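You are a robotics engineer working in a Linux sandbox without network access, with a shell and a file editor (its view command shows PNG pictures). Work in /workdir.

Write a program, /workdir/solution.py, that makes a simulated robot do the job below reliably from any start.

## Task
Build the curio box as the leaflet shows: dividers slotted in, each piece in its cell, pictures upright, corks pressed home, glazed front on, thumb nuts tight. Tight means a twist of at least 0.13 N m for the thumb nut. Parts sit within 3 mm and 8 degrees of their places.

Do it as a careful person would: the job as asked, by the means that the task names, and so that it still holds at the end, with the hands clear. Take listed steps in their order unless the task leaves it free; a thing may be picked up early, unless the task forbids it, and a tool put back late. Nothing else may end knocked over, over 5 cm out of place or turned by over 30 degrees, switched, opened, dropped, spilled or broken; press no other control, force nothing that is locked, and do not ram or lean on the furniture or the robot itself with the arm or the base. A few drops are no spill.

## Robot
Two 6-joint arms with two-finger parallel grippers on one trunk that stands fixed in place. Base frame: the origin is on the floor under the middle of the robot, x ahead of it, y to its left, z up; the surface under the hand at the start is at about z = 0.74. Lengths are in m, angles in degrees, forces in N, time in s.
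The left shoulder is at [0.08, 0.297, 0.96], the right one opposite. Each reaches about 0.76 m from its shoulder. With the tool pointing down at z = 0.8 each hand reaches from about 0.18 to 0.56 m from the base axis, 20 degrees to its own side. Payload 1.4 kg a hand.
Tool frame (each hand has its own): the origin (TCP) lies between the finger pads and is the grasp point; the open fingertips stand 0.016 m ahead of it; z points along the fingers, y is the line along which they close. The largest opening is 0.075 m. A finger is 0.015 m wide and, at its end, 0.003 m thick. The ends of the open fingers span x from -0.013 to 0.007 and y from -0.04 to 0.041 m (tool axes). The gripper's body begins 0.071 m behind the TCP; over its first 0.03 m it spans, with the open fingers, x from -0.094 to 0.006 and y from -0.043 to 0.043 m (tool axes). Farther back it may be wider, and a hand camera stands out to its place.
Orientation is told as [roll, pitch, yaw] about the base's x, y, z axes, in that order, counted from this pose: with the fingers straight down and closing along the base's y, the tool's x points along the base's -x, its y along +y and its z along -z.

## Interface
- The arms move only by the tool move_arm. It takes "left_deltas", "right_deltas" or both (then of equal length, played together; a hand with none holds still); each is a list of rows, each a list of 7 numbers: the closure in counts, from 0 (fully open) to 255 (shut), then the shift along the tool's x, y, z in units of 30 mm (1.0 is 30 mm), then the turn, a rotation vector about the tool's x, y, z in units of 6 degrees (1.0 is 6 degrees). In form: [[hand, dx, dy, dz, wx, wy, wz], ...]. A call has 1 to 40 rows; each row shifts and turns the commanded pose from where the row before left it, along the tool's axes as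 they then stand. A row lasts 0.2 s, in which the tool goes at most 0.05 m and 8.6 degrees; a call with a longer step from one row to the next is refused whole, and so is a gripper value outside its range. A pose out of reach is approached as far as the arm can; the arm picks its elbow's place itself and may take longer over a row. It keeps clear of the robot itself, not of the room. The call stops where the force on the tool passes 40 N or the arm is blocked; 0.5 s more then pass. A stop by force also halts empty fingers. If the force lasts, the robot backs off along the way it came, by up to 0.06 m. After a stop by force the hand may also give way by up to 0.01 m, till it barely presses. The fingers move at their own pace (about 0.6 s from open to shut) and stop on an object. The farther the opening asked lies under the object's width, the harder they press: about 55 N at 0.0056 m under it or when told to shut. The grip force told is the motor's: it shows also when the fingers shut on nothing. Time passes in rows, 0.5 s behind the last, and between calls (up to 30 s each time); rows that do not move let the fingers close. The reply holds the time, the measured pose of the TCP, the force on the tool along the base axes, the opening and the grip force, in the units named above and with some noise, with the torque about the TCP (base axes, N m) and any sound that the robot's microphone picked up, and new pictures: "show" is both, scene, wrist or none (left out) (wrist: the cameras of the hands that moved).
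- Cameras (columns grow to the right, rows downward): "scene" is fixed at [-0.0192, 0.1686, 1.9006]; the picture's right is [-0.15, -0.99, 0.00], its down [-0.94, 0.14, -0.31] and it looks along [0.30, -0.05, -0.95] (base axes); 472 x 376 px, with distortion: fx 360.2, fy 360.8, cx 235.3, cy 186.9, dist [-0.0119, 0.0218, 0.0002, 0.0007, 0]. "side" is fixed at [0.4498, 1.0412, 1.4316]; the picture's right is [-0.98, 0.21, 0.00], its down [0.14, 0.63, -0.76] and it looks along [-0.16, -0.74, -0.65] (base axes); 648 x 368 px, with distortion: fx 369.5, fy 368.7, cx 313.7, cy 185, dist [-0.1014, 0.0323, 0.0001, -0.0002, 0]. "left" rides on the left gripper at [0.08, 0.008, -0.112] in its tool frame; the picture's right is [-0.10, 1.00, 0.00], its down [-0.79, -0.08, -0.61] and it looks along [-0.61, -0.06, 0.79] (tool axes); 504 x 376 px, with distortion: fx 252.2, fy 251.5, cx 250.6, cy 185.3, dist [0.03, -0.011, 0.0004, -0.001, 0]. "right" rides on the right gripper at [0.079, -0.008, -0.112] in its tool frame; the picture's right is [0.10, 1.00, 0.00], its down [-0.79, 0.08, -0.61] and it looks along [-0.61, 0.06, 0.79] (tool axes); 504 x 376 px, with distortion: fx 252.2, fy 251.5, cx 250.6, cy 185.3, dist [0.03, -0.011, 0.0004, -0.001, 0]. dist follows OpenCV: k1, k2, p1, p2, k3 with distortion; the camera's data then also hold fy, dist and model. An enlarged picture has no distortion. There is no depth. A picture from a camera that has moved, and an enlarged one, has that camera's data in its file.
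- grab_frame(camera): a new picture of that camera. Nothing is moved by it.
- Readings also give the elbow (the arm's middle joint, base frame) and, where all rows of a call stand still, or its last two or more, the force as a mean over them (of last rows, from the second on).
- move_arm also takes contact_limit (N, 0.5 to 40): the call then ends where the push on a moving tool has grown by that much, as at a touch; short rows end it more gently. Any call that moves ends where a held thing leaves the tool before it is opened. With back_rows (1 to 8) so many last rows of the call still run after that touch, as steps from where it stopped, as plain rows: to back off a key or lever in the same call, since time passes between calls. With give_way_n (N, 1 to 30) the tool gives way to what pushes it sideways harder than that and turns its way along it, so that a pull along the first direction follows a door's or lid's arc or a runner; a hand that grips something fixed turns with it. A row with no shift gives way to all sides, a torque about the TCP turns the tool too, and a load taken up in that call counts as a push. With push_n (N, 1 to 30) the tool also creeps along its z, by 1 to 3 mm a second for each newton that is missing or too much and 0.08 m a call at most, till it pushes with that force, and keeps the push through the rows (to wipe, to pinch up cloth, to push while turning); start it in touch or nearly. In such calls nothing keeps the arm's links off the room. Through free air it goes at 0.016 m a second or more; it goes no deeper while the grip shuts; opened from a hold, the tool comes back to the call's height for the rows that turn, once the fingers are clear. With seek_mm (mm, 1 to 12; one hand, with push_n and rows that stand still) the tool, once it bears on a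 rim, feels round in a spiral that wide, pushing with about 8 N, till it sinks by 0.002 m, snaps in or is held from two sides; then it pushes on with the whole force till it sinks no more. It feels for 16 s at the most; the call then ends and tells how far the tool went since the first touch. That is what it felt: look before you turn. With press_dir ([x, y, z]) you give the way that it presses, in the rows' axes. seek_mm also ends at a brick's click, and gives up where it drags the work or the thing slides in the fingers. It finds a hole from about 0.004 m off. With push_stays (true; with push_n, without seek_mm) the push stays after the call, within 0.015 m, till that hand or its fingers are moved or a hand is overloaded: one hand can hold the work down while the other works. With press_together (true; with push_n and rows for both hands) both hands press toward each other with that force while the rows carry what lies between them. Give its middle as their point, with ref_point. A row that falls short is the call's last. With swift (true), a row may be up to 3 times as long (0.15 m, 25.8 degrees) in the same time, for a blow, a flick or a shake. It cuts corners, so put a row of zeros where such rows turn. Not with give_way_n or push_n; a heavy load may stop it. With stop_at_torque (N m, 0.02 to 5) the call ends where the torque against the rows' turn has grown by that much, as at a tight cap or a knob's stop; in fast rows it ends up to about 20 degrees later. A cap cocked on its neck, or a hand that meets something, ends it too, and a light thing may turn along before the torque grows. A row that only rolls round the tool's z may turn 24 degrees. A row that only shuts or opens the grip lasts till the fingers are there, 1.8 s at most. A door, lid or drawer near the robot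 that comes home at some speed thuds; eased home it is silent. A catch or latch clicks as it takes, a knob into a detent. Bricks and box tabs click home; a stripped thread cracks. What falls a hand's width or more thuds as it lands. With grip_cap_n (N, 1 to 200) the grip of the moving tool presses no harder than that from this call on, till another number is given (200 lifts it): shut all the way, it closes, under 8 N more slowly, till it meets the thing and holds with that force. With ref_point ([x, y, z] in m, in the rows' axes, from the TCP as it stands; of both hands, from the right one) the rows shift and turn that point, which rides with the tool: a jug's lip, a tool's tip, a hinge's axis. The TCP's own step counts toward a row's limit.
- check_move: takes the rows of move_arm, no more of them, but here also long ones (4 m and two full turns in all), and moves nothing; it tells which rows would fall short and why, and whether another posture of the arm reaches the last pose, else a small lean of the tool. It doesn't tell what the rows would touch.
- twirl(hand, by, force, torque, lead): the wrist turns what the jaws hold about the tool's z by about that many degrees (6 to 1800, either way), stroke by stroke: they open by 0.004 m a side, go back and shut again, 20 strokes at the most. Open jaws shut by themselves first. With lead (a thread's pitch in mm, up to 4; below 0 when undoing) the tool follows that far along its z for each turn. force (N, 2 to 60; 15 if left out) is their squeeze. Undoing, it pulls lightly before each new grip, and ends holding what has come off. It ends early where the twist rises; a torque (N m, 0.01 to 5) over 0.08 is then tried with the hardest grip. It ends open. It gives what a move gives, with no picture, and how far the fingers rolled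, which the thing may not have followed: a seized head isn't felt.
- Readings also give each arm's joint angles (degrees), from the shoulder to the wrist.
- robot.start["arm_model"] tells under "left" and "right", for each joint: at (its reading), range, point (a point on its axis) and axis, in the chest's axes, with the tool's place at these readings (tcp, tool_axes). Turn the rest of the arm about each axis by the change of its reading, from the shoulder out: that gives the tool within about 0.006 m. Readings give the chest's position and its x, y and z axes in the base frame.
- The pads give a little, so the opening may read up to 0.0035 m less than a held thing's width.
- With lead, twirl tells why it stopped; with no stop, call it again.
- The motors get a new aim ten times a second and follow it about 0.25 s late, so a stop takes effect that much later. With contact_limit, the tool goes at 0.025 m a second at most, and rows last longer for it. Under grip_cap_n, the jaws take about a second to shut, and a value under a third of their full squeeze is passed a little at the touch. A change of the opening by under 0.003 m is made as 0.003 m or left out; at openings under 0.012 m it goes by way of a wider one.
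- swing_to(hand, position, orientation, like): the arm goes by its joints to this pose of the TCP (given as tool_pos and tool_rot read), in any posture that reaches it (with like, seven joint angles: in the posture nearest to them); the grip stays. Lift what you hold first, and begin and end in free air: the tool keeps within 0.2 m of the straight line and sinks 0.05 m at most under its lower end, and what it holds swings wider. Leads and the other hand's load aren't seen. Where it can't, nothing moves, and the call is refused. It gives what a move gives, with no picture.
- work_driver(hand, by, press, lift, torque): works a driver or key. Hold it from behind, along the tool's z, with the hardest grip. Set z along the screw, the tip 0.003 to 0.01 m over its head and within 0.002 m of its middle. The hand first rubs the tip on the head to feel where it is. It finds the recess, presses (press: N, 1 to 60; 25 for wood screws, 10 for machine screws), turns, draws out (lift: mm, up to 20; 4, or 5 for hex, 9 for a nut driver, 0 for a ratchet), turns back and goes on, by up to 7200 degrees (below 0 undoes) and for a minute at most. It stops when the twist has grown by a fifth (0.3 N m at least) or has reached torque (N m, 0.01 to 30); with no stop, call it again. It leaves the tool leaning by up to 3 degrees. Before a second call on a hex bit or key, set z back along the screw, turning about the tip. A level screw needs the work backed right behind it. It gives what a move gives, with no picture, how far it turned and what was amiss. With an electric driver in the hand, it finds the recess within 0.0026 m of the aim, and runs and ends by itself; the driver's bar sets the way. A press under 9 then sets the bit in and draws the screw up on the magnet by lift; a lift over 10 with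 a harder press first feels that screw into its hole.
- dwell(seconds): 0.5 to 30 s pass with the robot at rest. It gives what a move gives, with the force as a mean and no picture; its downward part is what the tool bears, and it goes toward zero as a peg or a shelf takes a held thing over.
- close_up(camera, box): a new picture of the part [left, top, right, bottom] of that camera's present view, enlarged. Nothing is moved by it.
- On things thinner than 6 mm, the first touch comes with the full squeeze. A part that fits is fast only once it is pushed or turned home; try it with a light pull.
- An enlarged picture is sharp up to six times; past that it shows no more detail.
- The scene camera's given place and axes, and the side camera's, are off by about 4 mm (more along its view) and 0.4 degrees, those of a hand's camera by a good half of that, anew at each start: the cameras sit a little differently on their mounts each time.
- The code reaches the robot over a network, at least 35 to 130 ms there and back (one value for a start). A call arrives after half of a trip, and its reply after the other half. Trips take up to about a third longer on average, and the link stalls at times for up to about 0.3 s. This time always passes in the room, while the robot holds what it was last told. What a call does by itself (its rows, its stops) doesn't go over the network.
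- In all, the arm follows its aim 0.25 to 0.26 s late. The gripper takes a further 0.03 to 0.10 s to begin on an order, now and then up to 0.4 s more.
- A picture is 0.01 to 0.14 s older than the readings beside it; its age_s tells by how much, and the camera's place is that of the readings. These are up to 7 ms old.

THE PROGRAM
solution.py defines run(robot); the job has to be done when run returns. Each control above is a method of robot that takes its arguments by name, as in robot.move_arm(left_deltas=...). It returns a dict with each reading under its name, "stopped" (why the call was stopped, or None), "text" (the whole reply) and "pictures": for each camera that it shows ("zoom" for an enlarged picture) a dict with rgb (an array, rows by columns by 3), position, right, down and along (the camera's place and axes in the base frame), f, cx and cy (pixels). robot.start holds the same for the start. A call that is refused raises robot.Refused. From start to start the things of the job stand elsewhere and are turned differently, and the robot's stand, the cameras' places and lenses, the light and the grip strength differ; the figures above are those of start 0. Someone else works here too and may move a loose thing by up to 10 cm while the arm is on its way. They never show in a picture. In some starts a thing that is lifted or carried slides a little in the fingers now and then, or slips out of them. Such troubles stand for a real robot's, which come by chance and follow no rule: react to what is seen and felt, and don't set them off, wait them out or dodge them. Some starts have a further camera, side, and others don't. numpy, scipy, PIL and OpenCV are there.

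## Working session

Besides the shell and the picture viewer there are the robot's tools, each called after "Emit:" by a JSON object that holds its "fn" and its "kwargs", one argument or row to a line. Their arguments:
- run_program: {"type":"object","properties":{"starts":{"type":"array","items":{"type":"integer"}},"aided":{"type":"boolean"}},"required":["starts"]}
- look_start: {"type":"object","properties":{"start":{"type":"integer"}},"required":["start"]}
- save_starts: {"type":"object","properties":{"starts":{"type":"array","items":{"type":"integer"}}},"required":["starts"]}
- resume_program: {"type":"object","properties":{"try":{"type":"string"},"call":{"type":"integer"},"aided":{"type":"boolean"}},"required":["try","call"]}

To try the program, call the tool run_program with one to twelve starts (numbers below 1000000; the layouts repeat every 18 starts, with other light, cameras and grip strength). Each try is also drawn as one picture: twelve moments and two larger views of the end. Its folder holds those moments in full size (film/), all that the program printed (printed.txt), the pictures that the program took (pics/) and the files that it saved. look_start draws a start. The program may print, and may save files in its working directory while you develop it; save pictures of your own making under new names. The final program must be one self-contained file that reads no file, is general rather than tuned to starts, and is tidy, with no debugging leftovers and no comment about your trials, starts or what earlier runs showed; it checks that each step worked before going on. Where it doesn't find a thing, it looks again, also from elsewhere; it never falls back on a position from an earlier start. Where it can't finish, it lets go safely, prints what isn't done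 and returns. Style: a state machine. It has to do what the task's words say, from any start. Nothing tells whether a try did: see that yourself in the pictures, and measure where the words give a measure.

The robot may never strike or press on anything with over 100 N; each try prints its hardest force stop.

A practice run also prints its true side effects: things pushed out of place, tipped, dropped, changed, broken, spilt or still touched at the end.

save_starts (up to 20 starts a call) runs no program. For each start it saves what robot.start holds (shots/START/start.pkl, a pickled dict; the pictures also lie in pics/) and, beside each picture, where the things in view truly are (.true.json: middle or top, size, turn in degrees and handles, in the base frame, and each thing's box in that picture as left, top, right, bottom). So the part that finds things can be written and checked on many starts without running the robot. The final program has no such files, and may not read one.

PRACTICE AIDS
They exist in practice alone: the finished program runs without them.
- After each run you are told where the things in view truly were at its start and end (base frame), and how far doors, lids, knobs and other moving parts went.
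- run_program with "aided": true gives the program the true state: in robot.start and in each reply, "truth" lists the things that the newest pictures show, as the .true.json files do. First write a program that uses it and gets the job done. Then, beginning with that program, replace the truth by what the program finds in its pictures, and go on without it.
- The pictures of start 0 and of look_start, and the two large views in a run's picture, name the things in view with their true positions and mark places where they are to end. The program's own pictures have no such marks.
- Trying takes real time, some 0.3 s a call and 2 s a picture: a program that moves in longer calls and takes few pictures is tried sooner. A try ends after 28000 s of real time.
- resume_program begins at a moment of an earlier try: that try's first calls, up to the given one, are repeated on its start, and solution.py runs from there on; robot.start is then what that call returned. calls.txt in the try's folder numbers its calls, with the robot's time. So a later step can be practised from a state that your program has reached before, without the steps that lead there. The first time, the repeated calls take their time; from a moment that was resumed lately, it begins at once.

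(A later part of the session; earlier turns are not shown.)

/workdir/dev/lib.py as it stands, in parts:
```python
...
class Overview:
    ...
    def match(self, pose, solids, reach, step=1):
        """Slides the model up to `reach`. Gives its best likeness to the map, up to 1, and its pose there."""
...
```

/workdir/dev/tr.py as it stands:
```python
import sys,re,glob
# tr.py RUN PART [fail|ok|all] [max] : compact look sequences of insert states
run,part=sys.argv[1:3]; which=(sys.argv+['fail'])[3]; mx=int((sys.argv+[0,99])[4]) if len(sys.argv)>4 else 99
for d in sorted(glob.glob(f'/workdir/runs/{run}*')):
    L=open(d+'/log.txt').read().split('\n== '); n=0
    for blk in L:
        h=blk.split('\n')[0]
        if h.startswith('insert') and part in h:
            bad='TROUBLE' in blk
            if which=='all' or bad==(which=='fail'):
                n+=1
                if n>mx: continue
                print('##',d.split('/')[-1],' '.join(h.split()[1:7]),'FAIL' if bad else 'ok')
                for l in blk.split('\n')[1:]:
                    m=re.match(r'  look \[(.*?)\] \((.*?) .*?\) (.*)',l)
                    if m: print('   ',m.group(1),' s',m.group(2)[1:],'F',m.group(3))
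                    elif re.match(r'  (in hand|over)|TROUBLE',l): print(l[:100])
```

```bash
cd /workdir; grep -l "seek_mm" runs/*/calls.txt | head; grep -l "push_n" runs/*/calls.txt | head; ls runs | sed 's/_start.*//' | uniq -c | tr '\n' ' '; python3 dev/tr.py 043 nut all 3 | head -150
```

```text
      1 002       1 003       1 004       3 005       1 006       1 007       1 008       2 009       1 010       1 011       1 012       1 013       1 014       1 015       1 016       1 017       1 018       1 019       1 020       1 021       1 022       1 023       1 024       1 025       1 026       1 027       1 028       1 029       1 030       9 031       7 032       4 033       1 034       1 035      10 036       1 037       1 038      10 039       1 040       4 041       2 042      12 043 ## 043_start19 thumb nut call 909 t 999 ok
  over [-2.7 0.2 1.3 | 0.0 -0.2 0.3] (0.62 205)
  in hand 0.71 [0.3 -0.3 -0.1 | 0.1 0.1 -0.0]
    -3.1 -1.4 64.7 | 0.1 0.3 -0.1  s .64 F [0.1 -0.1 -1.0]
    -4.7 -1.5 9.8 | -0.7 -0.1 0.2  s .67 F [-0.6 -0.9 1.1]
    1.3 1.5 4.1 | 0.3 0.1 0.1  s .67 F [0.4 -0.4 1.1]
    -0.9 0.0 3.2 | 0.1 0.2 0.1  s .63 F [-3.5 1.8 0.9]
    -0.7 -0.5 5.0 | 0.2 -0.1 -0.1  s .65 F [-0.4 0.0 0.0]
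    0.4 -0.5 7.0 | -0.2 -0.1 -0.2  s .65 F [-3.8 2.1 0.4]
    1.1 -0.5 4.2 | 0.1 0.1 0.2  s .65 F [1.2 -1.9 -0.1]
    -0.1 -0.4 6.1 | -0.1 0.2 0.1  s .65 F [-0.6 0.2 -0.6]
    -0.7 0.3 -0.2 | -0.1 0.3 0.2  s .66 F [1.1 0.1 2.9]
    -0.8 0.3 -0.2 | -0.2 0.3 -0.1  s .65 F [0.6 -1.9 3.1]
## 043_start19 thumb nut call 1196 t 1359 FAIL
  over [-0.5 1.2 0.7 | -0.1 0.0 -0.5] (0.64 522)
  in hand 0.72 [0.1 0.0 -0.0 | 0.0 -0.1 -0.0]
    -0.4 -0.7 70.9 | -0.3 0.4 -0.6  s .63 F [-2.7 -1.0 -0.4]
    2.6 -2.6 13.7 | 0.1 0.1 -0.4  s .56 F [-7.7 -1.4 0.9]
    0.3 0.1 4.9 | -0.0 -0.0 0.1  s .61 F [0.5 -0.5 0.9]
    0.5 0.3 4.1 | 0.0 -0.1 0.0  s .60 F [2.4 -0.5 5.1]
    1.2 1.6 4.3 | 0.3 -0.4 -0.2  s .59 F [6.3 1.6 1.6]
    1.2 2.6 3.8 | 0.4 -0.3 0.0  s .60 F [7.3 -0.2 2.2]
    1.9 3.2 4.1 | 0.6 -0.6 0.1  s .58 F [4.1 0.8 4.7]
TROUBLE thumb nut it doesn't go in
## 043_start19 thumb nut call 1217 t 1394 ok
  over [-0.6 0.1 0.5 | 0.1 -0.0 -0.1] (0.63 509)
  in hand 0.72 [0.1 0.0 -0.1 | 0.0 -0.0 -0.0]
    -0.7 -1.7 69.3 | -0.3 0.6 -0.3  s .63 F [-2.2 -0.4 -1.5]
    0.1 -2.2 9.0 | 0.1 0.4 -0.1  s .59 F [-0.9 0.0 -0.1]
    0.6 -0.6 7.0 | -0.1 0.1 0.0  s .59 F [0.5 -0.6 -0.1]
    -0.7 0.2 5.3 | -0.1 -0.2 0.0  s .59 F [7.2 1.4 0.5]
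    0.5 0.5 7.5 | 0.1 -0.2 0.3  s .55 F [1.4 -0.6 0.2]
    1.3 0.1 7.3 | 0.1 -0.1 0.1  s .58 F [-2.1 -0.7 -0.9]
    -1.5 0.2 3.5 | -0.1 0.4 -0.4  s .62 F [-1.1 -0.8 2.0]
    0.4 -0.8 5.5 | 0.0 -0.0 -0.2  s .57 F [5.7 1.9 0.2]
    -0.4 -0.3 3.2 | 0.1 0.1 0.2  s .62 F [-1.7 -0.9 0.6]
    -0.4 -0.6 -1.0 | 0.1 -0.1 -0.0  s .62 F [0.6 -0.8 1.8]
    0.1 -1.2 -0.5 | -0.0 -0.2 -0.2  s .62 F [-2.9 -1.8 1.8]
## 043_start20 thumb nut call 994 t 1055 ok
  over [-0.7 -0.9 0.5 | 0.2 -0.2 0.1] (0.66 181)
  in hand 0.78 [-0.1 -0.0 0.3 | -0.0 -0.2 0.0]
    -2.9 -1.6 62.7 | 0.3 0.4 0.0  s .66 F [2.1 0.1 0.1]
    -3.2 -1.2 5.3 | 0.1 0.4 -0.1  s .70 F [0.0 0.0 -0.1]
    -0.3 -0.2 4.9 | 0.1 -0.4 0.1  s .73 F [2.4 -0.3 0.4]
    -1.6 0.4 0.3 | 0.3 -0.1 0.3  s .75 F [0.2 -1.8 4.5]
    -1.6 0.4 0.3 | 0.2 -0.2 0.3  s .73 F [-2.7 -0.6 5.2]
## 043_start20 thumb nut call 1199 t 1322 ok
  over [2.6 -0.8 -1.8 | 0.5 0.4 0.4] (0.61 545)
  in hand 0.78 [0.9 -0.1 0.6 | 0.0 -0.1 -0.0]
    11.2 -23.7 56.2 | -4.5 -1.6 0.9  s .61 F [-1.4 1.1 -1.0]
    1.9 -3.1 5.2 | 0.1 -0.6 0.7  s .60 F [5.0 -5.7 5.4]
    -0.6 -0.1 1.0 | -0.4 -0.1 -0.2  s .61 F [1.6 -3.1 3.0]
    -0.7 0.3 2.4 | 0.2 0.4 0.1  s .62 F [0.9 -0.8 1.0]
    0.4 -0.1 5.0 | 0.1 0.0 0.3  s .58 F [-3.4 3.1 0.0]
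    -0.7 -0.1 1.2 | -0.1 0.1 0.1  s .59 F [3.2 -3.5 2.9]
    -0.6 -0.0 1.0 | -0.2 0.1 -0.2  s .60 F [-7.0 4.1 2.0]
    -0.6 0.1 0.9 | -0.2 0.1 -0.2  s .60 F [-0.3 0.7 2.6]
## 043_start20 thumb nut call 1443 t 1646 FAIL
  over [-1.4 -0.1 1.1 | -0.1 0.2 0.2] (0.62 330)
  in hand 0.71 [0.1 -0.0 -0.1 | -0.2 -0.3 0.1]
    -2.8 -4.3 42.4 | 0.1 0.4 0.5  s .61 F [-1.4 0.5 -1.0]
    -1.9 -7.8 4.9 | -0.3 -0.4 0.0  s .48 F [-0.8 -1.7 7.6]
    -1.8 -4.2 4.7 | -0.6 -0.0 -0.1  s .48 F [-2.6 2.1 8.1]
    -2.0 -3.8 5.1 | -0.9 0.5 0.3  s .44 F [0.2 -2.1 8.4]
    0.7 0.2 5.0 | -0.0 -0.1 -0.0  s .47 F [-0.1 -2.1 8.5]
    1.8 2.5 4.8 | 0.5 -0.1 0.1  s .45 F [-0.6 0.0 6.8]
    1.6 3.6 5.3 | 0.7 -0.1 -0.0  s .45 F [-0.1 -1.6 8.4]
    2.0 3.2 5.1 | 0.6 -0.2 0.0  s .46 F [-0.6 -1.8 8.2]
    1.4 2.4 5.3 | 0.3 -0.3 -0.1  s .46 F [0.5 -2.0 7.7]
    1.6 2.0 5.1 | 0.3 -0.4 -0.1  s .46 F [-1.5 -0.7 10.8]
    1.8 1.7 5.2 | -0.1 -0.4 -0.4  s .49 F [-1.6 0.3 12.1]
    1.9 1.2 5.1 | -0.1 -0.4 -0.3  s .48 F [-1.6 -0.2 9.6]
    2.2 0.8 5.1 | -0.1 -0.5 -0.1  s .48 F [-1.3 0.9 11.5]
TROUBLE thumb nut it doesn't go in
## 043_start21 thumb nut call 1355 t 1429 ok
  over [-0.0 0.7 -0.5 | 0.2 0.0 0.2] (0.62 206)
  in hand 0.78 [-0.3 -0.1 0.1 | 0.1 -0.2 -0.0]
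    -0.7 -1.3 63.5 | 0.2 0.2 0.5  s .60 F [1.7 -0.4 -1.0]
    -3.0 0.7 8.7 | -0.3 0.2 -0.1  s .64 F [0.6 -0.9 1.4]
    -0.2 -0.8 5.0 | 0.2 -0.0 0.2  s .66 F [0.1 -0.7 0.0]
    -0.0 0.6 5.7 | 0.0 -0.1 0.0  s .67 F [-1.4 0.1 1.0]
    -0.5 0.4 4.6 | 0.0 0.2 0.1  s .65 F [-4.3 1.7 -0.1]
    1.1 -0.7 5.2 | 0.0 -0.2 -0.1  s .66 F [-0.4 -0.1 1.1]
    0.4 -0.5 5.9 | -0.1 0.1 -0.0  s .68 F [-0.6 -0.6 1.1]
    0.6 1.9 7.2 | 0.5 0.2 -0.1  s .74 F [2.5 -2.4 -0.3]
    -0.1 -0.7 5.8 | -0.2 -0.2 -0.0  s .66 F [-0.2 0.6 1.3]
    -0.7 0.0 -1.1 | -0.0 -0.0 0.1  s .63 F [-0.1 -0.9 2.4]
    -0.7 -0.1 -1.2 | -0.2 -0.0 -0.0  s .66 F [-0.1 0.0 3.6]
## 043_start21 thumb nut call 1578 t 1711 ok
  over [-0.6 -0.1 -0.1 | -0.0 0.1 -0.1] (0.68 150)
  in hand 0.82 [0.0 0.0 -0.2 | -0.0 0.1 0.0]
    -1.2 0.2 64.4 | -0.1 0.2 -0.1  s .69 F [-2.9 4.0 -1.2]
    -3.6 -1.8 8.3 | 0.1 0.4 0.1  s .63 F [-4.1 3.1 -0.2]
    0.1 -1.6 6.2 | -0.3 -0.4 -0.3  s .58 F [0.6 -0.7 1.3]
    0.4 0.7 4.2 | -0.1 0.2 0.1  s .60 F [4.3 -7.0 1.0]
    0.0 0.5 4.3 | 0.2 0.1 0.0  s .60 F [-0.6 -1.0 0.7]
    0.2 -1.0 6.0 | -0.2 -0.2 -0.1  s .60 F [1.0 -1.9 -0.3]
    -1.5 0.6 2.7 | 0.1 0.2 0.0  s .56 F [0.7 -1.9 0.0]
    -0.7 0.7 5.7 | 0.2 0.0 0.0  s .59 F [1.0 -1.5 0.6]
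    0.4 -0.2 7.1 | -0.1 -0.3 0.1  s .63 F [0.5 -1.3 0.4]
    0.4 -0.5 2.8 | -0.1 -0.3 0.1  s .57 F [-5.5 4.6 2.5]
    -0.7 -0.2 -1.1 | 0.1 0.0 0.0  s .55 F [-1.8 0.5 0.6]
    -0.8 -0.2 -1.1 | 0.2 0.1 -0.1  s .55 F [0.2 -2.4 3.0]
## 043_start21 thumb nut call 1941 t 2166 FAIL
  over [-1.6 0.6 0.7 | 0.1 0.3 0.4] (0.66 493)
  in hand 0.79 [-0.0 0.0 -0.0 | -0.0 0.0 0.0]
    -3.1 2.0 63.8 | 0.7 0.3 0.5  s .66 F [-0.7 1.9 -1.5]
    -5.5 3.4 8.1 | -0.0 0.4 0.9  s .66 F [-4.4 6.4 -0.4]
    1.2 -0.1 3.7 | 0.0 -0.1 -0.1  s .64 F [0.1 -0.5 1.1]
    0.4 -0.8 5.5 | -0.2 0.1 0.0  s .67 F [-0.6 -0.2 0.3]
    0.7 0.2 5.3 | 0.2 -0.1 -0.1  s .65 F [-2.0 3.6 0.1]
    -0.8 -0.3 5.4 | -0.3 -0.1 -0.1  s .66 F [-3.9 4.4 0.9]
    1.1 1.1 4.9 | -0.2 -0.2 -0.0  s .66 F [-0.3 -0.3 0.8]
    -0.3 -0.3 5.7 | -0.2 0.2 0.0  s .65 F [2.8 -4.4 0.4]
    -0.2 -0.2 3.8 | -0.2 0.2 -0.0  s .63 F [-0.9 -1.3 4.4]
    -0.1 -0.7 3.7 | -0.3 0.2 -0.1  s .65 F [0.8 -2.1 3.7]
    -0.1 -0.9 3.9 | -0.5 0.4 0.1  s .66 F [-0.7 1.8 4.6]
    -0.3 -1.4 3.8 | -0.2 0.1 -0.1  s .64 F [0.6 -2.3 2.6]
TROUBLE thumb nut it doesn't go in
## 043_start25 thumb nut call 1462 t 1590 ok
  over [0.2 -1.8 -1.8 | 0.0 -0.0 0.5] (0.65 81)
  in hand 0.69 [-0.1 -0.2 0.3 | 0.1 -0.2 -0.0]
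    -0.4 3.5 59.8 | 0.2 0.1 0.5  s .66 F [0.9 -0.3 -0.6]
    -1.5 2.9 6.1 | -0.0 -0.7 0.4  s .60 F [0.1 -0.9 1.2]
    -0.5 -1.3 5.3 | -0.4 0.2 0.1  s .66 F [2.2 -0.8 1.6]
    0.1 -0.8 6.5 | 0.1 -0.2 -0.4  s .65 F [0.5 0.6 0.0]
    -0.2 1.4 4.9 | 0.3 0.1 0.1  s .64 F [-4.5 0.4 0.7]
    -0.2 0.1 6.6 | -0.2 -0.1 -0.1  s .63 F [0.2 0.6 2.5]
    -0.3 -0.3 -1.2 | -0.2 -0.1 -0.2  s .60 F [-0.2 -0.9 1.6]
    -0.3 -0.3 -1.3 | -0.1 0.0 -0.4  s .61 F [-0.7 -0.4 2.8]
## 043_start25 thumb nut call 1768 t 1910 ok
  over [-0.7 -0.9 1.0 | -0.4 0.4 -0.1] (0.65 537)
  in hand 0.69 [-0.3 0.2 0.2 | -0.0 -0.1 0.0]
    -7.2 0.6 59.8 | 0.1 0.0 -0.7  s .65 F [-0.3 0.3 -0.7]
    -4.3 0.3 5.4 | -0.3 -0.7 -0.4  s .55 F [-3.9 2.5 -0.3]
    1.2 1.4 5.6 | 0.3 0.1 0.3  s .56 F [-0.5 -0.5 0.6]
    0.1 -0.4 5.3 | 0.2 0.0 -0.1  s .58 F [2.7 -2.5 1.5]
    0.8 -0.8 2.7 | 0.1 0.0 -0.2  s .54 F [2.8 -3.4 3.0]
    -0.1 -1.1 -0.6 | -0.1 0.2 -0.3  s .55 F [4.0 -5.2 0.8]
    -0.4 -1.3 -0.1 | -0.3 0.3 -0.4  s .52 F [4.1 -4.0 3.0]
## 043_start25 thumb nut call 2041 t 2268 FAIL
  over [-0.5 0.5 2.9 | 0.2 -0.1 0.1] (0.53 429)
  in hand 0.86 [-0.1 0.0 -0.1 | 0.1 0.0 -0.1]
    -3.0 1.4 58.2 | 0.1 0.1 -0.5  s .52 F [0.8 -0.3 -0.9]
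    -4.4 2.4 3.9 | -0.7 -0.3 -0.3  s .62 F [0.8 -0.5 1.5]
    1.5 -1.1 4.2 | -0.1 0.1 0.3  s .60 F [0.2 -0.6 -0.1]
    0.6 -0.5 5.4 | 0.2 -0.2 -0.1  s .59 F [-0.4 -0.6 -0.1]
    -1.0 0.9 5.1 | 0.3 -0.0 -0.1  s .58 F [0.8 -1.3 0.1]
    0.1 0.9 4.9 | 0.0 -0.2 -0.0  s .60 F [0.6 -0.4 0.1]
    -0.3 -1.0 6.4 | -0.1 0.3 -0.1  s .59 F [0.0 -0.3 0.9]
```

```bash
cd /workdir; head -c 600 runs/043_start19/calls.txt; echo; grep -rl "seek" runs/*/log.txt runs/*/printed.txt 2>/dev/null | head; grep -l seek dev/*.py src*/*.py 2>/dev/null; ls; ls runs/043_start19 runs/043_start19/ck | head -150 | tr '\n' ' '
```

```text
1 3.3 s move_arm
2 7.6 s move_arm
3 7.7 s grab_frame
4 8.6 s close_up
5 8.9 s close_up
6 9.0 s close_up
7 9.2 s close_up
8 9.3 s close_up
9 9.5 s close_up
10 9.6 s close_up
11 9.8 s close_up
12 9.9 s close_up
13 10.1 s close_up
14 17.5 s move_arm
15 19.3 s move_arm
16 19.5 s grab_frame
17 23.0 s move_arm
18 24.8 s move_arm
19 25.0 s grab_frame
20 29.7 s move_arm
21 31.6 s move_arm
22 31.7 s grab_frame
23 40.2 s move_arm
24 40.4 s grab_frame
25 49.7 s move_arm
26 51.9 s move_arm
27 52.1 s grab_frame
28 55.8 s move_arm
29 56.0 s grab_frame
30 59.4 s move_arm
31 59.6 s grab_frame
32 63.0 s move_a
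runs/014_start11/log.txt
__pycache__
dev
exp
mont.py
pics
runs
shots
solution.py
src
src_ctx9
start0
v
runs/043_start19: calls.txt ck film film.png k log.txt moves.txt pics printed.txt solution.py  runs/043_start19/ck: 0000_survey.pkl 0013_calibrate.pkl 0052_choose.pkl 0053_approach.pkl 0056_shift.pkl 0072_choose.pkl 0073_approach.pkl 0076_grip.pkl 0082_insert.pkl 0141_check.pkl 0142_choose.pkl 0143_approach.pkl 0147_grip.pkl 0156_insert.pkl 0215_check.pkl 0216_choose.pkl 0217_approach.pkl 0221_grip.pkl 0230_insert.pkl 0273_check.pkl 0274_choose.pkl 0275_approach.pkl 0279_grip.pkl 0286_insert.pkl 0341_check.pkl 0342_choose.pkl 0343_approach.pkl 0348_grip.pkl 0359_insert.pkl 0382_check.pkl 0384_choose.pkl 0385_approach.pkl 0390_grip.pkl 0398_insert.pkl 0423_check.pkl 0425_choose.pkl 0426_approach.pkl 0430_grip.pkl 0439_insert.pkl 0460_check.pkl 0462_choose.pkl 0463_approach.pkl 0467_grip.pkl 0479_insert.pkl 0500_check.pkl 0502_choose.pkl 0502_press.pkl 0518_choose.pkl 0519_approach.pkl 0524_grip.pkl 0535_insert.pkl 0552_check.pkl 0554_choose.pkl 0554_press.pkl 0569_choose.pkl 0570_approach.pkl 0574_grip.pkl 0583_insert.pkl 0600_check.pkl 0602_choose.pkl 0602_press.pkl 0617_choose.pkl 0618_approach.pkl 0622_grip.pkl 0631_insert.pkl 0654_check.pkl 0656_choose.pkl 0657_approach.pkl 0661_grip.pkl 0671_insert.pkl 0692_check.pkl 0694_choose.pkl 0695_approach.pkl 0700_grip.pkl 0709_insert.pkl 0730_check.pkl 0732_choose.pkl 0733_approach.pkl 0738_grip.pkl 0749_insert.pkl 0766_check.pkl 0768_choose.pkl 0769_approach.pkl 0774_grip.pkl 0783_put_down.pkl 0793_choose.pkl 0794_approach.pkl 0799_grip.pkl 0808_insert.pkl 0831_check.pkl 0833_choose.pkl 0834_approach.pkl 0838_grip.pkl 0844_insert.pkl 0889_check.pkl 0894_choose.pkl 0895_approach.pkl 0899_grip.pkl 0909_insert.pkl 0933_start_nut.pkl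 1153_choose.pkl 1154_approach.pkl 1158_grip.pkl 1172_put_down.pkl 1181_choose.pkl 1182_approach.pkl 1187_grip.pkl 1196_insert.pkl 1213_recover.pkl 1217_insert.pkl 1243_start_nut.pkl 1500_choose.pkl 1501_approach.pkl 1506_grip.pkl 1515_insert.pkl 1544_recover.pkl 1548_insert.pkl 1587_recover.pkl 1591_insert.pkl 1610_recover.pkl 1614_insert.pkl 1653_recover.pkl 1657_insert.pkl 1675_start_nut.pkl 1958_choose.pkl 1959_approach.pkl 1963_grip.pkl 1973_insert.pkl 1999_start_nut.pkl 2292_choose.pkl 2292_finish.pkl 
```

```bash
cd /workdir; for s in 18 22 25 30 35; do echo "#### $s"; grep -n "TROUBLE\|CRASH" runs/043_start$s/log.txt | cut -c1-110 | uniq -f1 -c | head -14; done
```

```text
#### 18
      1 735:TROUBLE cork it doesn't go in
      1 794:TROUBLE cork the jaws haven't shut on it
#### 22
      1 232:TROUBLE short divider the hand's camera doesn't show the case where it was
     10 234:TROUBLE short divider the right arm has no free way
#### 25
      2 204:TROUBLE short divider the right arm stopped: it fell short
      5 349:TROUBLE short divider it doesn't go in
     11 1017:TROUBLE thumb nut it doesn't go in
#### 30
      2 298:TROUBLE short divider it doesn't go in
#### 35
      3 141:TROUBLE short divider it doesn't go in
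      2 473:TROUBLE cork it doesn't go in
```

```bash
cd /workdir; grep -n seek runs/014_start11/log.txt | head -5 | cut -c1-400; grep -l "seek_mm\|push_n" runs/*/solution.py exp/* 2>/dev/null
```

```text
16:seek [ 0.8 -2.1  7.1] [-0.5 -1.9  1.4  0.7 -0.9 -0.7] [-1.5 -2.2  6. ] 17.799999999999983 None time: 159.6|left_tool_pos: [0.0994, 0.5504, 1.0012]|left_tool_rot: [0.2, -0.4, 80.0]|left_ft_force: [0.4, -0.5, -0.1]|left_mean force: [0.07, 0.09, -0.1]|left_wrist_torque: [0.03, -0.02, 0.0]|left_width: 0.075|left_finger_force: 0.1|left_joint angles: [-80.8, 5.3, 0.0, 94.2, 80.2, 90.2, -0.7]|left_e
17:seek [-1.1 -1.6  3.2] [ 2.3 -2.4 -1.6  3.9  0.3  1.4] [-1.   1.   8.9] 17.599999999999994 None time: 182.1|left_tool_pos: [0.0994, 0.5504, 1.0012]|left_tool_rot: [0.2, -0.4, 80.0]|left_ft_force: [0.5, 0.7, -0.1]|left_mean force: [0.02, 0.12, -0.04]|left_wrist_torque: [0.01, -0.01, 0.03]|left_width: 0.075|left_finger_force: 0.0|left_joint angles: [-80.8, 5.2, 0.0, 94.2, 80.2, 90.2, -0.7]|left_
runs/014_start11/solution.py
exp/e5.py
```

```bash
cd /workdir; cat exp/e5.py | cut -c1-220 | tail -40; cut -c1-140 runs/014_start11/log.txt; grep -o "felt[^|]*" runs/014_start11/log.txt | head
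```

```text
def run(robot):
    x=Y(robot); x.setup(); rng=np.random.default_rng(1)
    try:
        x.park('left'); x.park('right'); x.calibrate('right')
        for name in ('green jar','fish block','red reel'):
            p=x.part(name); _,A,G1,goal,G=x.plan(p,['right']); x.say(name,'q',A.angles(x.cal.case()@goal@G)/DEG)
            held=x.pick(p,A,G1,G); depth=p.entry-FLOOR*MM
            W=x.aim(A,p,held,goal,depth+.012); held=x.inhand(A,p,held,'_held2',[(W@inv(goal),CASE)])
            where=lambda:mmdeg(frame(None,-W[:3,3])@A.pose@held@frame(W[:3,:3].T))
            def above(off):
                T=shifted(W,[*off,depth+.003])@inv(held); A.line(raised(T,.006)); A.line(T); A.settle(T,.5*MM,1*MM,4); return T
            for off in (0,0,1,1,2,2):
                a=rng.uniform(0,6.28); o=off*MM*np.array([np.cos(a),np.sin(a)]); above(o); w0=where()
                base=A.command; A.send([raised(base,-k*(depth+.007)/4) for k in (1,2,3,4)]); w1=where(); F=A.force; base=A.command
                out=[]
                for r in (3,5,8):
                    if where()[2]<1.5: break
                    A.send([shifted(base,r*MM*np.array([np.cos(t),np.sin(t),0])) for t in np.arange(12)*np.pi/3]+[base]); out.append(where()[:3])
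                x.say('off',o/MM,'above',w0,'down',w1[:3],F,*out)
            for off in (1.5,2.5):
                a=rng.uniform(0,6.28); o=off*MM*np.array([np.cos(a),np.sin(a)]); above(o); w0=where(); t0=A.reply['time']
                A.send([],pause=2,push_n=6,seek_mm=5,press_dir=[float(v) for v in -A.command[2,:3]]); x.say('seek',w0[:3],where(),A.force,A.reply['time']-t0,A.reply['stopped'],A.reply['text'][:300].replace('\n','|'))
                A.command=A.reading
            above([0,0]); A.send([raised(A.command,-depth-.006)]); x.say('final',where()); A.jaws(A.width+.008); A.line(raised(A.pose,.07)); p.pose=x.cal.case()@goal; p.placed=True
            x.P[name+'_after']=dump(A.picture())
    finally: x.save()
right off [-0.1 -0.   0.4  1.  -0.8 -2.8] sag [ 1.5  2.1 57. ] base [ 6.9 -0.6  2.2] [-1.  -0.3] mount [ 0.9 -0.5 -0.2] [-0.1 -0.  -0.1]
green jar q [ 42.3  50.4  79.3  34.1 -14.6 -42. ]
green jar hover 0.89 71 [-2.6 -0.6  2.2 -0.1  0.2 -0. ]
at [-0.4 -1.   0.2] c [ 0.2 -1.  -2.9] F [-0.1 -0.3  0.4] w 50.0 0.0 
shut [-1.2 -2.5 -1.1] c [ 1.   0.5 -1.5] F [-2.5 -1.3  1.3] w 26.0 23.9 
lifted [-1.4 -2.  53.1] c [1.3 1.9 2. ] F [ 0.6 -0.1 -3.1] w 26.0 23.7 
inhand 0.64 61 [ 1.3 -0.9  0.7 -0.2 -0.5  0.1]
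aim 0.73 357 [ 0.7  1.7 -0.4  0.  -0.1  0.2]
inhand 0.13 54 [ 0.9  1.1 -0.8 -0.8 -0.2  0.2]
off [-0. -0.] above [-0.2 -0.5  8.3 -0.2  0.1 -0. ] down [-0.2 -0.4  6.5] [-1.1 -2.2  4.1] [-0.3 -1.1  1.9] [-0.4 -1.1  1.8] [-0.3 -1.2  1.8
off [ 0. -0.] above [-0.5 -0.9  7.1 -0.1 -0.1 -0.1] down [-0.2 -1.   6. ] [-0.7 -0.9  2.1] [-0.3 -1.3  2.5] [-0.4 -1.3  2.6] [-0.2 -1.4  2.3
off [0.6 0.8] above [ 1.1  0.7  8.3  0.  -0.1  0. ] down [1.  1.  6.3] [ 0.7 -1.2  5.4] [1.2 1.5 6.1] [1.7 2.4 6.6] [2.7 3.8 6.1]
off [ 0.9 -0.3] above [ 0.6 -0.6  7.3  0.  -0.   0.1] down [ 1.  -0.8  6.4] [-1.8 -1.   4.3] [ 0.9 -0.2  6.4] [2.6 1.7 6.1] [3.3 2.6 6.1]
off [-0.8  1.9] above [-0.5  1.9  7.5  0.  -0.  -0.1] down [-0.6  2.3  6.3] [ 0.8 -0.9  5.6] [-0.3  2.8  6.6] [0.5 3.2 6.4] [0.9 4.5 6.2]
off [-1.8  0.9] above [-1.6  1.2  7.5  0.  -0.2  0.1] down [-1.8  1.4  6.6] [ 0.5 -1.   5.7] [-1.8  1.7  6.6] [-1.5  2.4  6.5] [1.4 7.5 6.7]
seek [ 0.8 -2.1  7.1] [-0.5 -1.9  1.4  0.7 -0.9 -0.7] [-1.5 -2.2  6. ] 17.799999999999983 None time: 159.6|left_tool_pos: [0.0994, 0.5504, 1
seek [-1.1 -1.6  3.2] [ 2.3 -2.4 -1.6  3.9  0.3  1.4] [-1.   1.   8.9] 17.599999999999994 None time: 182.1|left_tool_pos: [0.0994, 0.5504, 1
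final [-0.7 -2.6  0.4 -0.6  0.  -0.1]
```

```bash
cd /workdir; sed -n '/def slot_in/,$p' src_ctx9/p9_insert.py | tail -28; cat > dev/stat.py <<'EOF'
import sys,re,glob,collections
import numpy as np
# stat.py RUN... : calls and failures per state and kind
S=collections.defaultdict(list)
for run in sys.argv[1:]:
  for d in sorted(glob.glob(f'/workdir/runs/{run}*')):
    try: L=open(d+'/log.txt').read().split('\n== ')
    except: continue
    H=[re.match(r'(?:== )?(\w+) (.*) call (\d+)',b) for b in L]
    for b,h,nx in zip(L,H,H[1:]):
        if h and nx:
            name=h.group(2); kind=name if 'divider' in name else name.split()[-1]
            S[h.group(1),kind].append((int(nx.group(3))-int(h.group(3)),'TROUBLE' in b))
for (st,k),v in sorted(S.items()):
    v=np.array(v)
    if v[:,0].sum()>150 or v[:,1].sum(): print(f'{st:10s} {k:14s} n {len(v):3d} fail {v[:,1].sum():3d} calls mean {v[:,0].mean():.0f} total {v[:,0].sum()}')
EOF
python3 dev/stat.py 043
```

```text
        def to_and_fro(amount):
            return amount * np.array([1, 1, -1, -1, 1, 1, -1, -1, 0])

        self.align(posed(1, 0, 3, 7), ends, [(0.9, 0.35, 2), (3, 0.9, 3)])
        self.command([posed(1, 0, height, 7) for height in (0, -2, -4)])
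        for amount in (3, 4.5, 6, None):
            if heights()[0] < -1.5:
                break
            if amount is None:
                return False
            self.command([posed(1, aside, -4, 7) for aside in to_and_fro(amount)])
        self.command([posed(back, 0, -5, rise) for back, rise in ((-2, 7), (-3, 5), (-3, 2), (-3, 0), (-3, -2))])
        for amount in (4, 7, 10, 13, None):
            now = heights()
            if now[1] < -1.5:
                break
            if amount is None:
                return False
            self.command([posed(-3, 0, -5, -2, swing) for swing in to_and_fro(amount)])
        for _ in range(8):
            self.command([posed(0, 0, height, 0) for height in np.linspace(now.mean(), now.mean() - 12, 4)[1:]])
            before, now = now, heights()
            if now.mean() > before.mean() - 2:
                if now.max() < 4 - self.depth / MM:
                    return True
                self.arm.wiggle(2 * MM)
        return False
approach   block          n  42 fail   0 calls mean 5 total 230
approach   jar            n  36 fail   0 calls mean 5 total 165
approach   short divider  n  51 fail   0 calls mean 4 total 194
calibrate  long divider   n  12 fail   0 calls mean 34 total 408
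grip       block          n  34 fail   0 calls mean 10 total 346
grip       cork           n  30 fail   1 calls mean 10 total 304
grip       jar            n  34 fail   0 calls mean 10 total 342
grip       nut            n  26 fail   0 calls mean 11 total 277
grip       reel           n  18 fail   0 calls mean 10 total 180
grip       short divider  n  40 fail   0 calls mean 7 total 299
insert     block          n  21 fail   0 calls mean 21 total 437
insert     cork           n  34 fail   5 calls mean 21 total 720
insert     front          n   7 fail   0 calls mean 50 total 349
insert     jar            n  30 fail   0 calls mean 23 total 680
insert     long divider   n  16 fail   4 calls mean 51 total 816
insert     nut            n  54 fail  31 calls mean 24 total 1279
insert     reel           n  18 fail   0 calls mean 22 total 394
insert     short divider  n  72 fail  34 calls mean 52 total 3715
press      cork           n  29 fail   0 calls mean 15 total 447
recover    nut            n  43 fail   0 calls mean 4 total 153
recover    short divider  n  42 fail  10 calls mean 4 total 180
screw      nut            n  13 fail  13 calls mean 9 total 121
search     cork           n  10 fail   0 calls mean 39 total 390
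shift      short divider  n  11 fail   0 calls mean 16 total 177
start_nut  nut            n  23 fail   2 calls mean 231 total 5319
survey     cork           n  11 fail   0 calls mean 18 total 196
survey     long divider   n  12 fail   0 calls mean 17 total 205
survey     nut            n  13 fail   0 calls mean 13 total 163
```

```bash
cd /workdir; cat > dev/t73.py <<'EOF'
import sys,re,glob,collections
import numpy as np
# final looks of successful drop_ins per kind, and heights at which they stuck
R=collections.defaultdict(list)
for run in sys.argv[1:]:
  for d in sorted(glob.glob(f'/workdir/runs/{run}*')):
    L=open(d+'/log.txt').read().split('\n== ')
    for b in L:
        h=re.match(r'insert (.*) call (\d+)',b)
        if h and 'divider' not in h.group(1):
            looks=[np.array(m.replace('|','').split(),float) for m in re.findall(r'  look \[(.*?)\]',b)]
            if 'TROUBLE' not in b and looks: R[h.group(1).split()[-1]].append(looks[-1])
for k,v in R.items():
    v=np.array(v); v=v[np.abs(v[:,:2]).max(1)<4]
    print(k,len(v),'mean',v.mean(0).round(2),'sd',v.std(0).round(2))
EOF
python3 dev/t73.py 043 039 04[012]; python3 dev/t73.py 043
```

```text
jar 30 mean [ 0.31 -0.08  0.08 -0.16  0.02 -0.04] sd [0.4  0.45 0.29 0.2  0.26 0.2 ]
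cork 29 mean [ 0.6   0.23 -1.38 -0.19 -0.07 -0.01] sd [0.56 0.77 0.48 0.24 0.18 0.2 ]
reel 18 mean [ 0.14  0.19  0.37 -0.17 -0.12 -0.02] sd [0.34 0.5  0.3  0.23 0.22 0.15]
block 21 mean [-0.36  0.28  0.29  0.17 -0.18  0.03] sd [0.28 0.33 0.19 0.2  0.17 0.22]
front 7 mean [ 0.81 -0.56  0.11 -0.19  0.04  0.06] sd [0.25 0.44 0.25 0.3  0.18 0.09]
nut 21 mean [-0.57  0.01 -0.58  0.11  0.12 -0.11] sd [0.71 0.87 0.76 0.28 0.24 0.2 ]Traceback (most recent call last):
  File "/workdir/dev/t73.py", line 7, in <module>
    L=open(d+'/log.txt').read().split('\n== ')
      ~~~~^^^^^^^^^^^^^^
FileNotFoundError: [Errno 2] No such file or directory: '/workdir/runs/040_start4/log.txt'
```

```bash
cd /workdir; python3 dev/tr.py 043 cork fail | cut -c1-70; sed -n 700,800p runs/043_start18/log.txt | grep -v "look\|surprise" | cut -c1-200
```

```text
## 043_start18 cork call 605 t 761 cpu FAIL
  over [0.2 0.0 0.2 | -0.0 -0.0 -0.0] (0.88 1060)
  in hand 0.96 [0.3 0.2 -0.2 | 0.3 -0.6 0.0]
    0.7 0.9 67.3 | -0.0 0.1 0.3  s .88 F [0.5 0.3 -0.1]
    1.8 -0.7 9.7 | -0.1 -0.1 -0.2  s .85 F [-1.3 -0.3 0.4]
    0.1 -0.2 6.8 | -0.0 -0.0 0.0  s .85 F [-1.0 -0.6 1.2]
    -0.7 0.3 2.3 | 0.1 0.1 0.0  s .85 F [-0.8 -0.3 4.4]
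    -0.8 0.4 2.3 | 0.0 0.2 0.1  s .86 F [0.7 -0.3 3.5]
    -0.9 0.5 2.3 | 0.0 0.2 0.1  s .85 F [-1.5 0.5 4.2]
    -0.9 0.6 2.2 | 0.4 0.1 0.0  s .86 F [2.6 -1.9 3.1]
TROUBLE cork it doesn't go in
## 043_start21 cork call 743 t 768 cpu FAIL
  over [-0.0 -0.1 -0.1 | 0.2 -0.1 0.9] (0.82 721)
  in hand 0.76 [0.2 0.0 -0.7 | 0.0 0.3 -0.0]
    1.4 -1.3 63.8 | 0.3 0.3 0.7  s .82 F [0.6 -0.1 0.1]
    0.7 -3.6 11.0 | -0.3 0.1 1.1  s .80 F [0.8 -0.8 -0.2]
    -1.3 0.5 8.5 | -0.2 -0.2 0.2  s .80 F [-1.4 -0.1 1.2]
    -1.3 -0.5 5.4 | 0.0 -0.1 -0.3  s .79 F [-0.3 -0.4 1.0]
    0.7 0.6 6.3 | -0.1 0.2 -0.1  s .81 F [2.1 -0.9 0.3]
    -0.3 0.6 6.0 | -0.0 -0.0 0.2  s .81 F [-0.5 0.0 1.5]
    0.1 -0.9 7.1 | 0.0 -0.1 -0.2  s .80 F [0.3 -0.3 0.4]
    -0.5 0.5 6.3 | -0.1 0.0 0.3  s .81 F [4.0 -2.7 -0.6]
    -1.0 0.2 8.1 | -0.2 0.1 -0.1  s .80 F [0.3 -0.2 1.7]
    -0.2 0.6 3.1 | -0.0 0.2 -0.0  s .79 F [-1.0 0.3 3.0]
    0.1 0.3 3.2 | -0.3 0.5 0.1  s .80 F [-0.9 0.3 3.4]
    0.3 0.3 3.2 | -0.3 0.4 0.1  s .80 F [1.5 -0.3 3.0]
    4.0 -1.9 3.1 | -0.6 -0.3 0.2  s .80 F [-0.2 0.7 1.2]
TROUBLE cork it doesn't go in
## 043_start21 cork call 776 t 808 cpu FAIL
  over [0.1 0.2 0.3 | -0.1 -0.1 0.0] (0.84 741)
  in hand 0.69 [-0.1 0.1 0.2 | -0.1 -0.6 0.0]
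    0.3 -1.0 69.9 | -0.2 0.2 0.2  s .83 F [0.5 0.0 1.0]
    -2.1 -1.2 10.7 | -0.0 0.2 0.1  s .80 F [-0.2 -0.6 -0.2]
    0.2 -2.6 8.2 | -0.3 -0.3 -0.0  s .80 F [-1.7 0.9 0.8]
    0.2 -0.5 7.4 | -0.2 -0.1 -0.0  s .81 F [-0.4 -0.5 0.5]
    0.2 -0.6 6.9 | -0.4 -0.0 0.1  s .81 F [0.5 -0.6 1.1]
    -0.7 1.2 4.4 | 0.2 0.1 -0.2  s .78 F [-5.7 2.5 0.8]
    -0.3 -0.9 7.5 | -0.1 0.2 -0.1  s .79 F [-1.4 -0.2 1.7]
    -0.2 -0.9 7.5 | -0.2 -0.0 -0.2  s .80 F [-0.6 0.0 -0.2]
    1.1 0.3 7.5 | 0.1 0.0 0.1  s .79 F [-0.7 -0.4 1.2]
    0.9 1.0 3.1 | 0.3 0.1 0.1  s .79 F [-1.5 0.2 2.9]
    1.1 1.0 3.1 | 0.1 0.2 0.2  s .79 F [-5.7 1.5 3.4]
    3.2 -1.7 3.1 | -0.4 -0.2 0.3  s .81 F [0.1 0.3 3.1]
    3.4 -2.1 3.1 | -0.2 -0.3 0.3  s .80 F [1.4 -0.8 1.7]
TROUBLE cork it doesn't go in
## 043_start35 cork call 732 t 756 cpu FAIL
  over [-0.0 0.8 0.2 | 0.3 -0.1 0.5] (0.85 518)
  in hand 0.70 [0.6 0.6 -0.1 | 0.2 -0.0 -0.2]
    -1.3 -1.9 67.0 | -0.2 0.1 0.4  s .85 F [-2.6 -1.7 0.4]
    -1.2 -5.4 12.4 | -0.5 -0.5 0.4  s .82 F [0.9 -0.1 0.1]
    0.8 0.5 7.0 | -0.1 -0.1 0.2  s .84 F [0.9 -0.2 0.8]
    -1.1 0.5 6.1 | 0.1 0.4 -0.1  s .85 F [-2.0 -1.4 1.1]
    -0.3 0.1 6.4 | -0.0 -0.0 -0.1  s .83 F [-0.2 -0.6 1.1]
    2.8 -1.2 5.0 | -0.5 -0.6 0.0  s .83 F [-0.8 -1.4 2.8]
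    7.2 -2.7 5.9 | -1.1 -1.3 0.1  s .83 F [1.0 0.3 1.3]
    6.6 -2.4 5.8 | -0.9 -1.1 0.2  s .82 F [-0.1 -0.4 1.6]
    7.6 -2.0 4.9 | -0.9 -1.3 0.4  s .83 F [1.8 1.5 1.1]
TROUBLE cork it doesn't go in
## 043_start35 cork call 757 t 791 cpu FAIL
  over [-0.2 0.2 -0.0 | -0.1 -0.1 -0.0] (0.86 517)
  in hand 0.72 [0.4 0.7 0.2 | 0.2 -0.1 -0.1]
    0.4 0.9 65.6 | -0.2 0.3 -0.4  s .85 F [-1.8 -0.7 0.5]
    -2.1 -4.4 8.3 | -0.3 -0.2 -0.2  s .82 F [4.8 4.5 -0.6]
    0.5 1.2 8.8 | 0.1 0.1 0.3  s .83 F [2.4 2.6 -0.3]
    0.9 -0.2 8.6 | -0.2 -0.4 -0.1  s .84 F [0.3 0.7 0.3]
    1.9 0.3 7.5 | 0.0 -0.2 0.0  s .83 F [-0.5 -0.1 0.3]
    -0.1 -0.4 6.7 | -0.2 -0.1 0.0  s .84 F [0.5 0.6 0.6]
    2.8 -2.5 4.9 | -0.7 -0.7 0.1  s .83 F [0.0 -0.3 0.6]
    5.4 -3.7 5.3 | -1.2 -1.1 -0.0  s .83 F [-0.6 -0.9 1.3]
    4.4 -3.1 4.9 | -1.0 -1.0 0.0  s .85 F [0.6 -0.9 0.8]
    6.5 -2.4 4.8 | -0.9 -1.3 0.3  s .84 F [1.3 0.9 2.2]
TROUBLE cork it doesn't go in
  hover 0.70 66 [0.3 -0.1 -0.1 | 0.0 0.0 0.0]
  close 0.90 78 [0.9 -0.3 -2.0 | 0.0 0.0 -0.0]
== grip cork call 592 t 749 cpu 61 mem 255
    TEXT 593 head pan, tilt: [7.6, 62.6]
    TEXT 594 head pan, tilt: [7.6, 62.6]
    TEXT 595 head pan, tilt: [7.6, 62.6]
    TEXT 596 head pan, tilt: [7.6, 62.6]
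    TEXT 597 head pan, tilt: [7.6, 62.6]
    TEXT 598 head pan, tilt: [7.6, 62.6]
    TEXT 599 head pan, tilt: [7.6, 62.6]
  at grip [0.8 0.6 0.8 | -0.1 0.2 -0.0] [-1.1 1.0 0.7]
    TEXT 600 head pan, tilt: [7.6, 62.6]
  shut 21.60 32.90 [0.5 0.3 0.7 | -0.0 0.1 -0.0] [-1.0 0.3 0.1]
    kept k/0602_close
  held 0.00 51 [0.0 -0.0 0.0 | 0.0 -0.0 -0.0] ideal [-0.5 0.0 -0.7 | 0.0 -0.1 0.0]
    TEXT 603 head pan, tilt: [7.6, 62.6]
  held 0.96 51 [-0.1 0.1 -1.0 | -0.1 -0.0 -0.0] ideal [-0.6 0.1 -1.7 | -0.1 -0.1 -0.0]
== insert cork call 605 t 761 cpu 61 mem 255
    TEXT 606 head pan, tilt: [7.6, 62.6]
  over [0.2 0.0 0.2 | -0.0 -0.0 -0.0] (0.88 1060)
  in hand 0.96 [0.3 0.2 -0.2 | 0.3 -0.6 0.0]
    TEXT 610 head pan, tilt: [7.6, 62.6]
    TEXT 611 head pan, tilt: [7.6, 62.6]
    TEXT 613 head pan, tilt: [7.6, 62.6]
    TEXT 615 head pan, tilt: [7.6, 62.6]
    TEXT 617 head pan, tilt: [7.6, 62.6]
    TEXT 619 head pan, tilt: [7.6, 62.6]
    TEXT 621 head pan, tilt: [7.6, 62.6]
TROUBLE cork it doesn't go in
== recover cork call 622 t 783 cpu 63 mem 255
    TEXT 623 head pan, tilt: [7.6, 62.6]
    TEXT 624 head pan, tilt: [7.6, 62.6]
find_case 0.86 0.92 [2.7 -0.3 0.0 | -0.1 -0.0 0.0] [-0.0 0.0 0.0 | -0.1 -0.0 0.0]
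== insert cork call 626 t 788 cpu 64 mem 255
    TEXT 627 head pan, tilt: [7.6, 62.6]
  over [-0.1 -0.2 0.4 | -0.1 -0.0 -0.0] (0.88 1056)
  in hand 0.90 [0.3 0.2 -0.2 | 0.1 -0.4 0.0]
    TEXT 631 head pan, tilt: [7.6, 62.6]
    TEXT 632 head pan, tilt: [7.6, 62.6]
    TEXT 634 head pan, tilt: [7.6, 62.6]
    TEXT 636 head pan, tilt: [7.6, 62.6]
    TEXT 638 head pan, tilt: [7.6, 62.6]
    TEXT 639 head pan, tilt: [7.6, 62.6]
    TEXT 641 head pan, tilt: [7.6, 62.6]
    TEXT 642 head pan, tilt: [7.6, 62.6]
    TEXT 643 head pan, tilt: [7.6, 62.6]
== check cork call 643 t 808 cpu 66 mem 255
  offset 0.86 66 [0.2 0.8 -2.9 | -0.1 0.2 0.0] (0.88 949)
  true ([-31.9 -31.5 33.0] tilt 0 yaw 112.00 (0.77 0.78) case [-0.5 1.6 0.0 | 0.0 0.0 0.1])
== choose cork call 645 t 808 cpu 66 mem 255
== press cork call 645 t 808 cpu 66 mem 255
  press with 4.50 left 15.00 [-6.4 8.5 140.9 15.9 0.5 2.0]
    TEXT 646 head pan, tilt: [7.6, 62.6]
    TEXT 647 head pan, tilt: [7.6, 62.6]
    TEXT 648 head pan, tilt: [7.6, 62.6]
    TEXT 649 head pan, tilt: [7.6, 62.6]
    TEXT 651 head pan, tilt: [7.6, 62.6]
    TEXT 653 head pan, tilt: [7.6, 62.6]
    TEXT 655 head pan, tilt: [7.6, 62.6]
  press 8 [1.8 -0.3 0.4] 40.38 [-0.5 -0.6 7.6] (0.83 817) ([-31.9 -31.5 33.0] tilt 1 yaw 112.00 (0.76 0.78) case [-0.5 1.6 0.0 | 0.0 0.0 0.1])
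    TEXT 657 head pan, tilt: [7.6, 62.6]
    TEXT 657 heard: snap
  pressed [-1.2 -0.1 24.7]
    TEXT 658 head pan, tilt: [7.6, 62.6]
  press 6 [1.7 0.1 1.4] 39.40 [-1.9 -0.5 5.9] (0.81 809) ([-32.9 -31.6 31.0] tilt 0 yaw 112.00 (0.76 0.78) case [-0.5 1.6 0.0 | 0.0 0.0 0.1])
    TEXT 660 head pan, tilt: [7.6, 62.6]
  snaps 1
== choose cork call 660 t 828 cpu 67 mem 255
  route [202.5 271.5] (4.58 insert left 10.00 1.65 0.00 [360.0 137.8])
== approach cork call 661 t 828 cpu 68 mem 255
    TEXT 662 head pan, tilt: [7.6, 62.6]
    TEXT 663 head pan, tilt: [7.6, 62.6]
  locate cork {cork: 0.97} [-3.0 0.0 0.0 | 0.0 0.0 0.0]
  hover 1.00 60 [0.8 -0.2 0.1 | -0.0 0.0 0.0]
  close 0.88 69 [0.5 0.2 -1.9 | -0.0 0.0 0.0]
== grip cork call 665 t 832 cpu 68 mem 255
    TEXT 666 head pan, tilt: [7.6, 62.6]
    TEXT 667 head pan, tilt: [7.6, 62.6]
    TEXT 668 head pan, tilt: [7.6, 62.6]
  at grip [0.4 0.6 -0.9 | -0.1 0.3 -0.5] [0.2 0.4 0.7]
    TEXT 669 head pan, tilt: [7.6, 62.6]
  shut 0.00 30.80 [0.9 0.5 -0.4 | 0.0 0.2 -0.4] [0.4 0.0 0.6]
TROUBLE cork the jaws haven't shut on it
== recover cork call 669 t 838 cpu 68 mem 255
    TEXT 670 head pan, tilt: [7.6, 62.6]
    TEXT 671 head pan, tilt: [7.6, 62.6]
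== survey cork call 671 t 842 cpu 68 mem 255
find_case 0.85 0.92 [2.6 -0.3 0.0 | -0.1 -0.0 -0.0] [-0.0 0.0 0.0 | -0.1 -0.0 -0.0]
assign 8 (red reel) [0.6 0.8 0.8]
```

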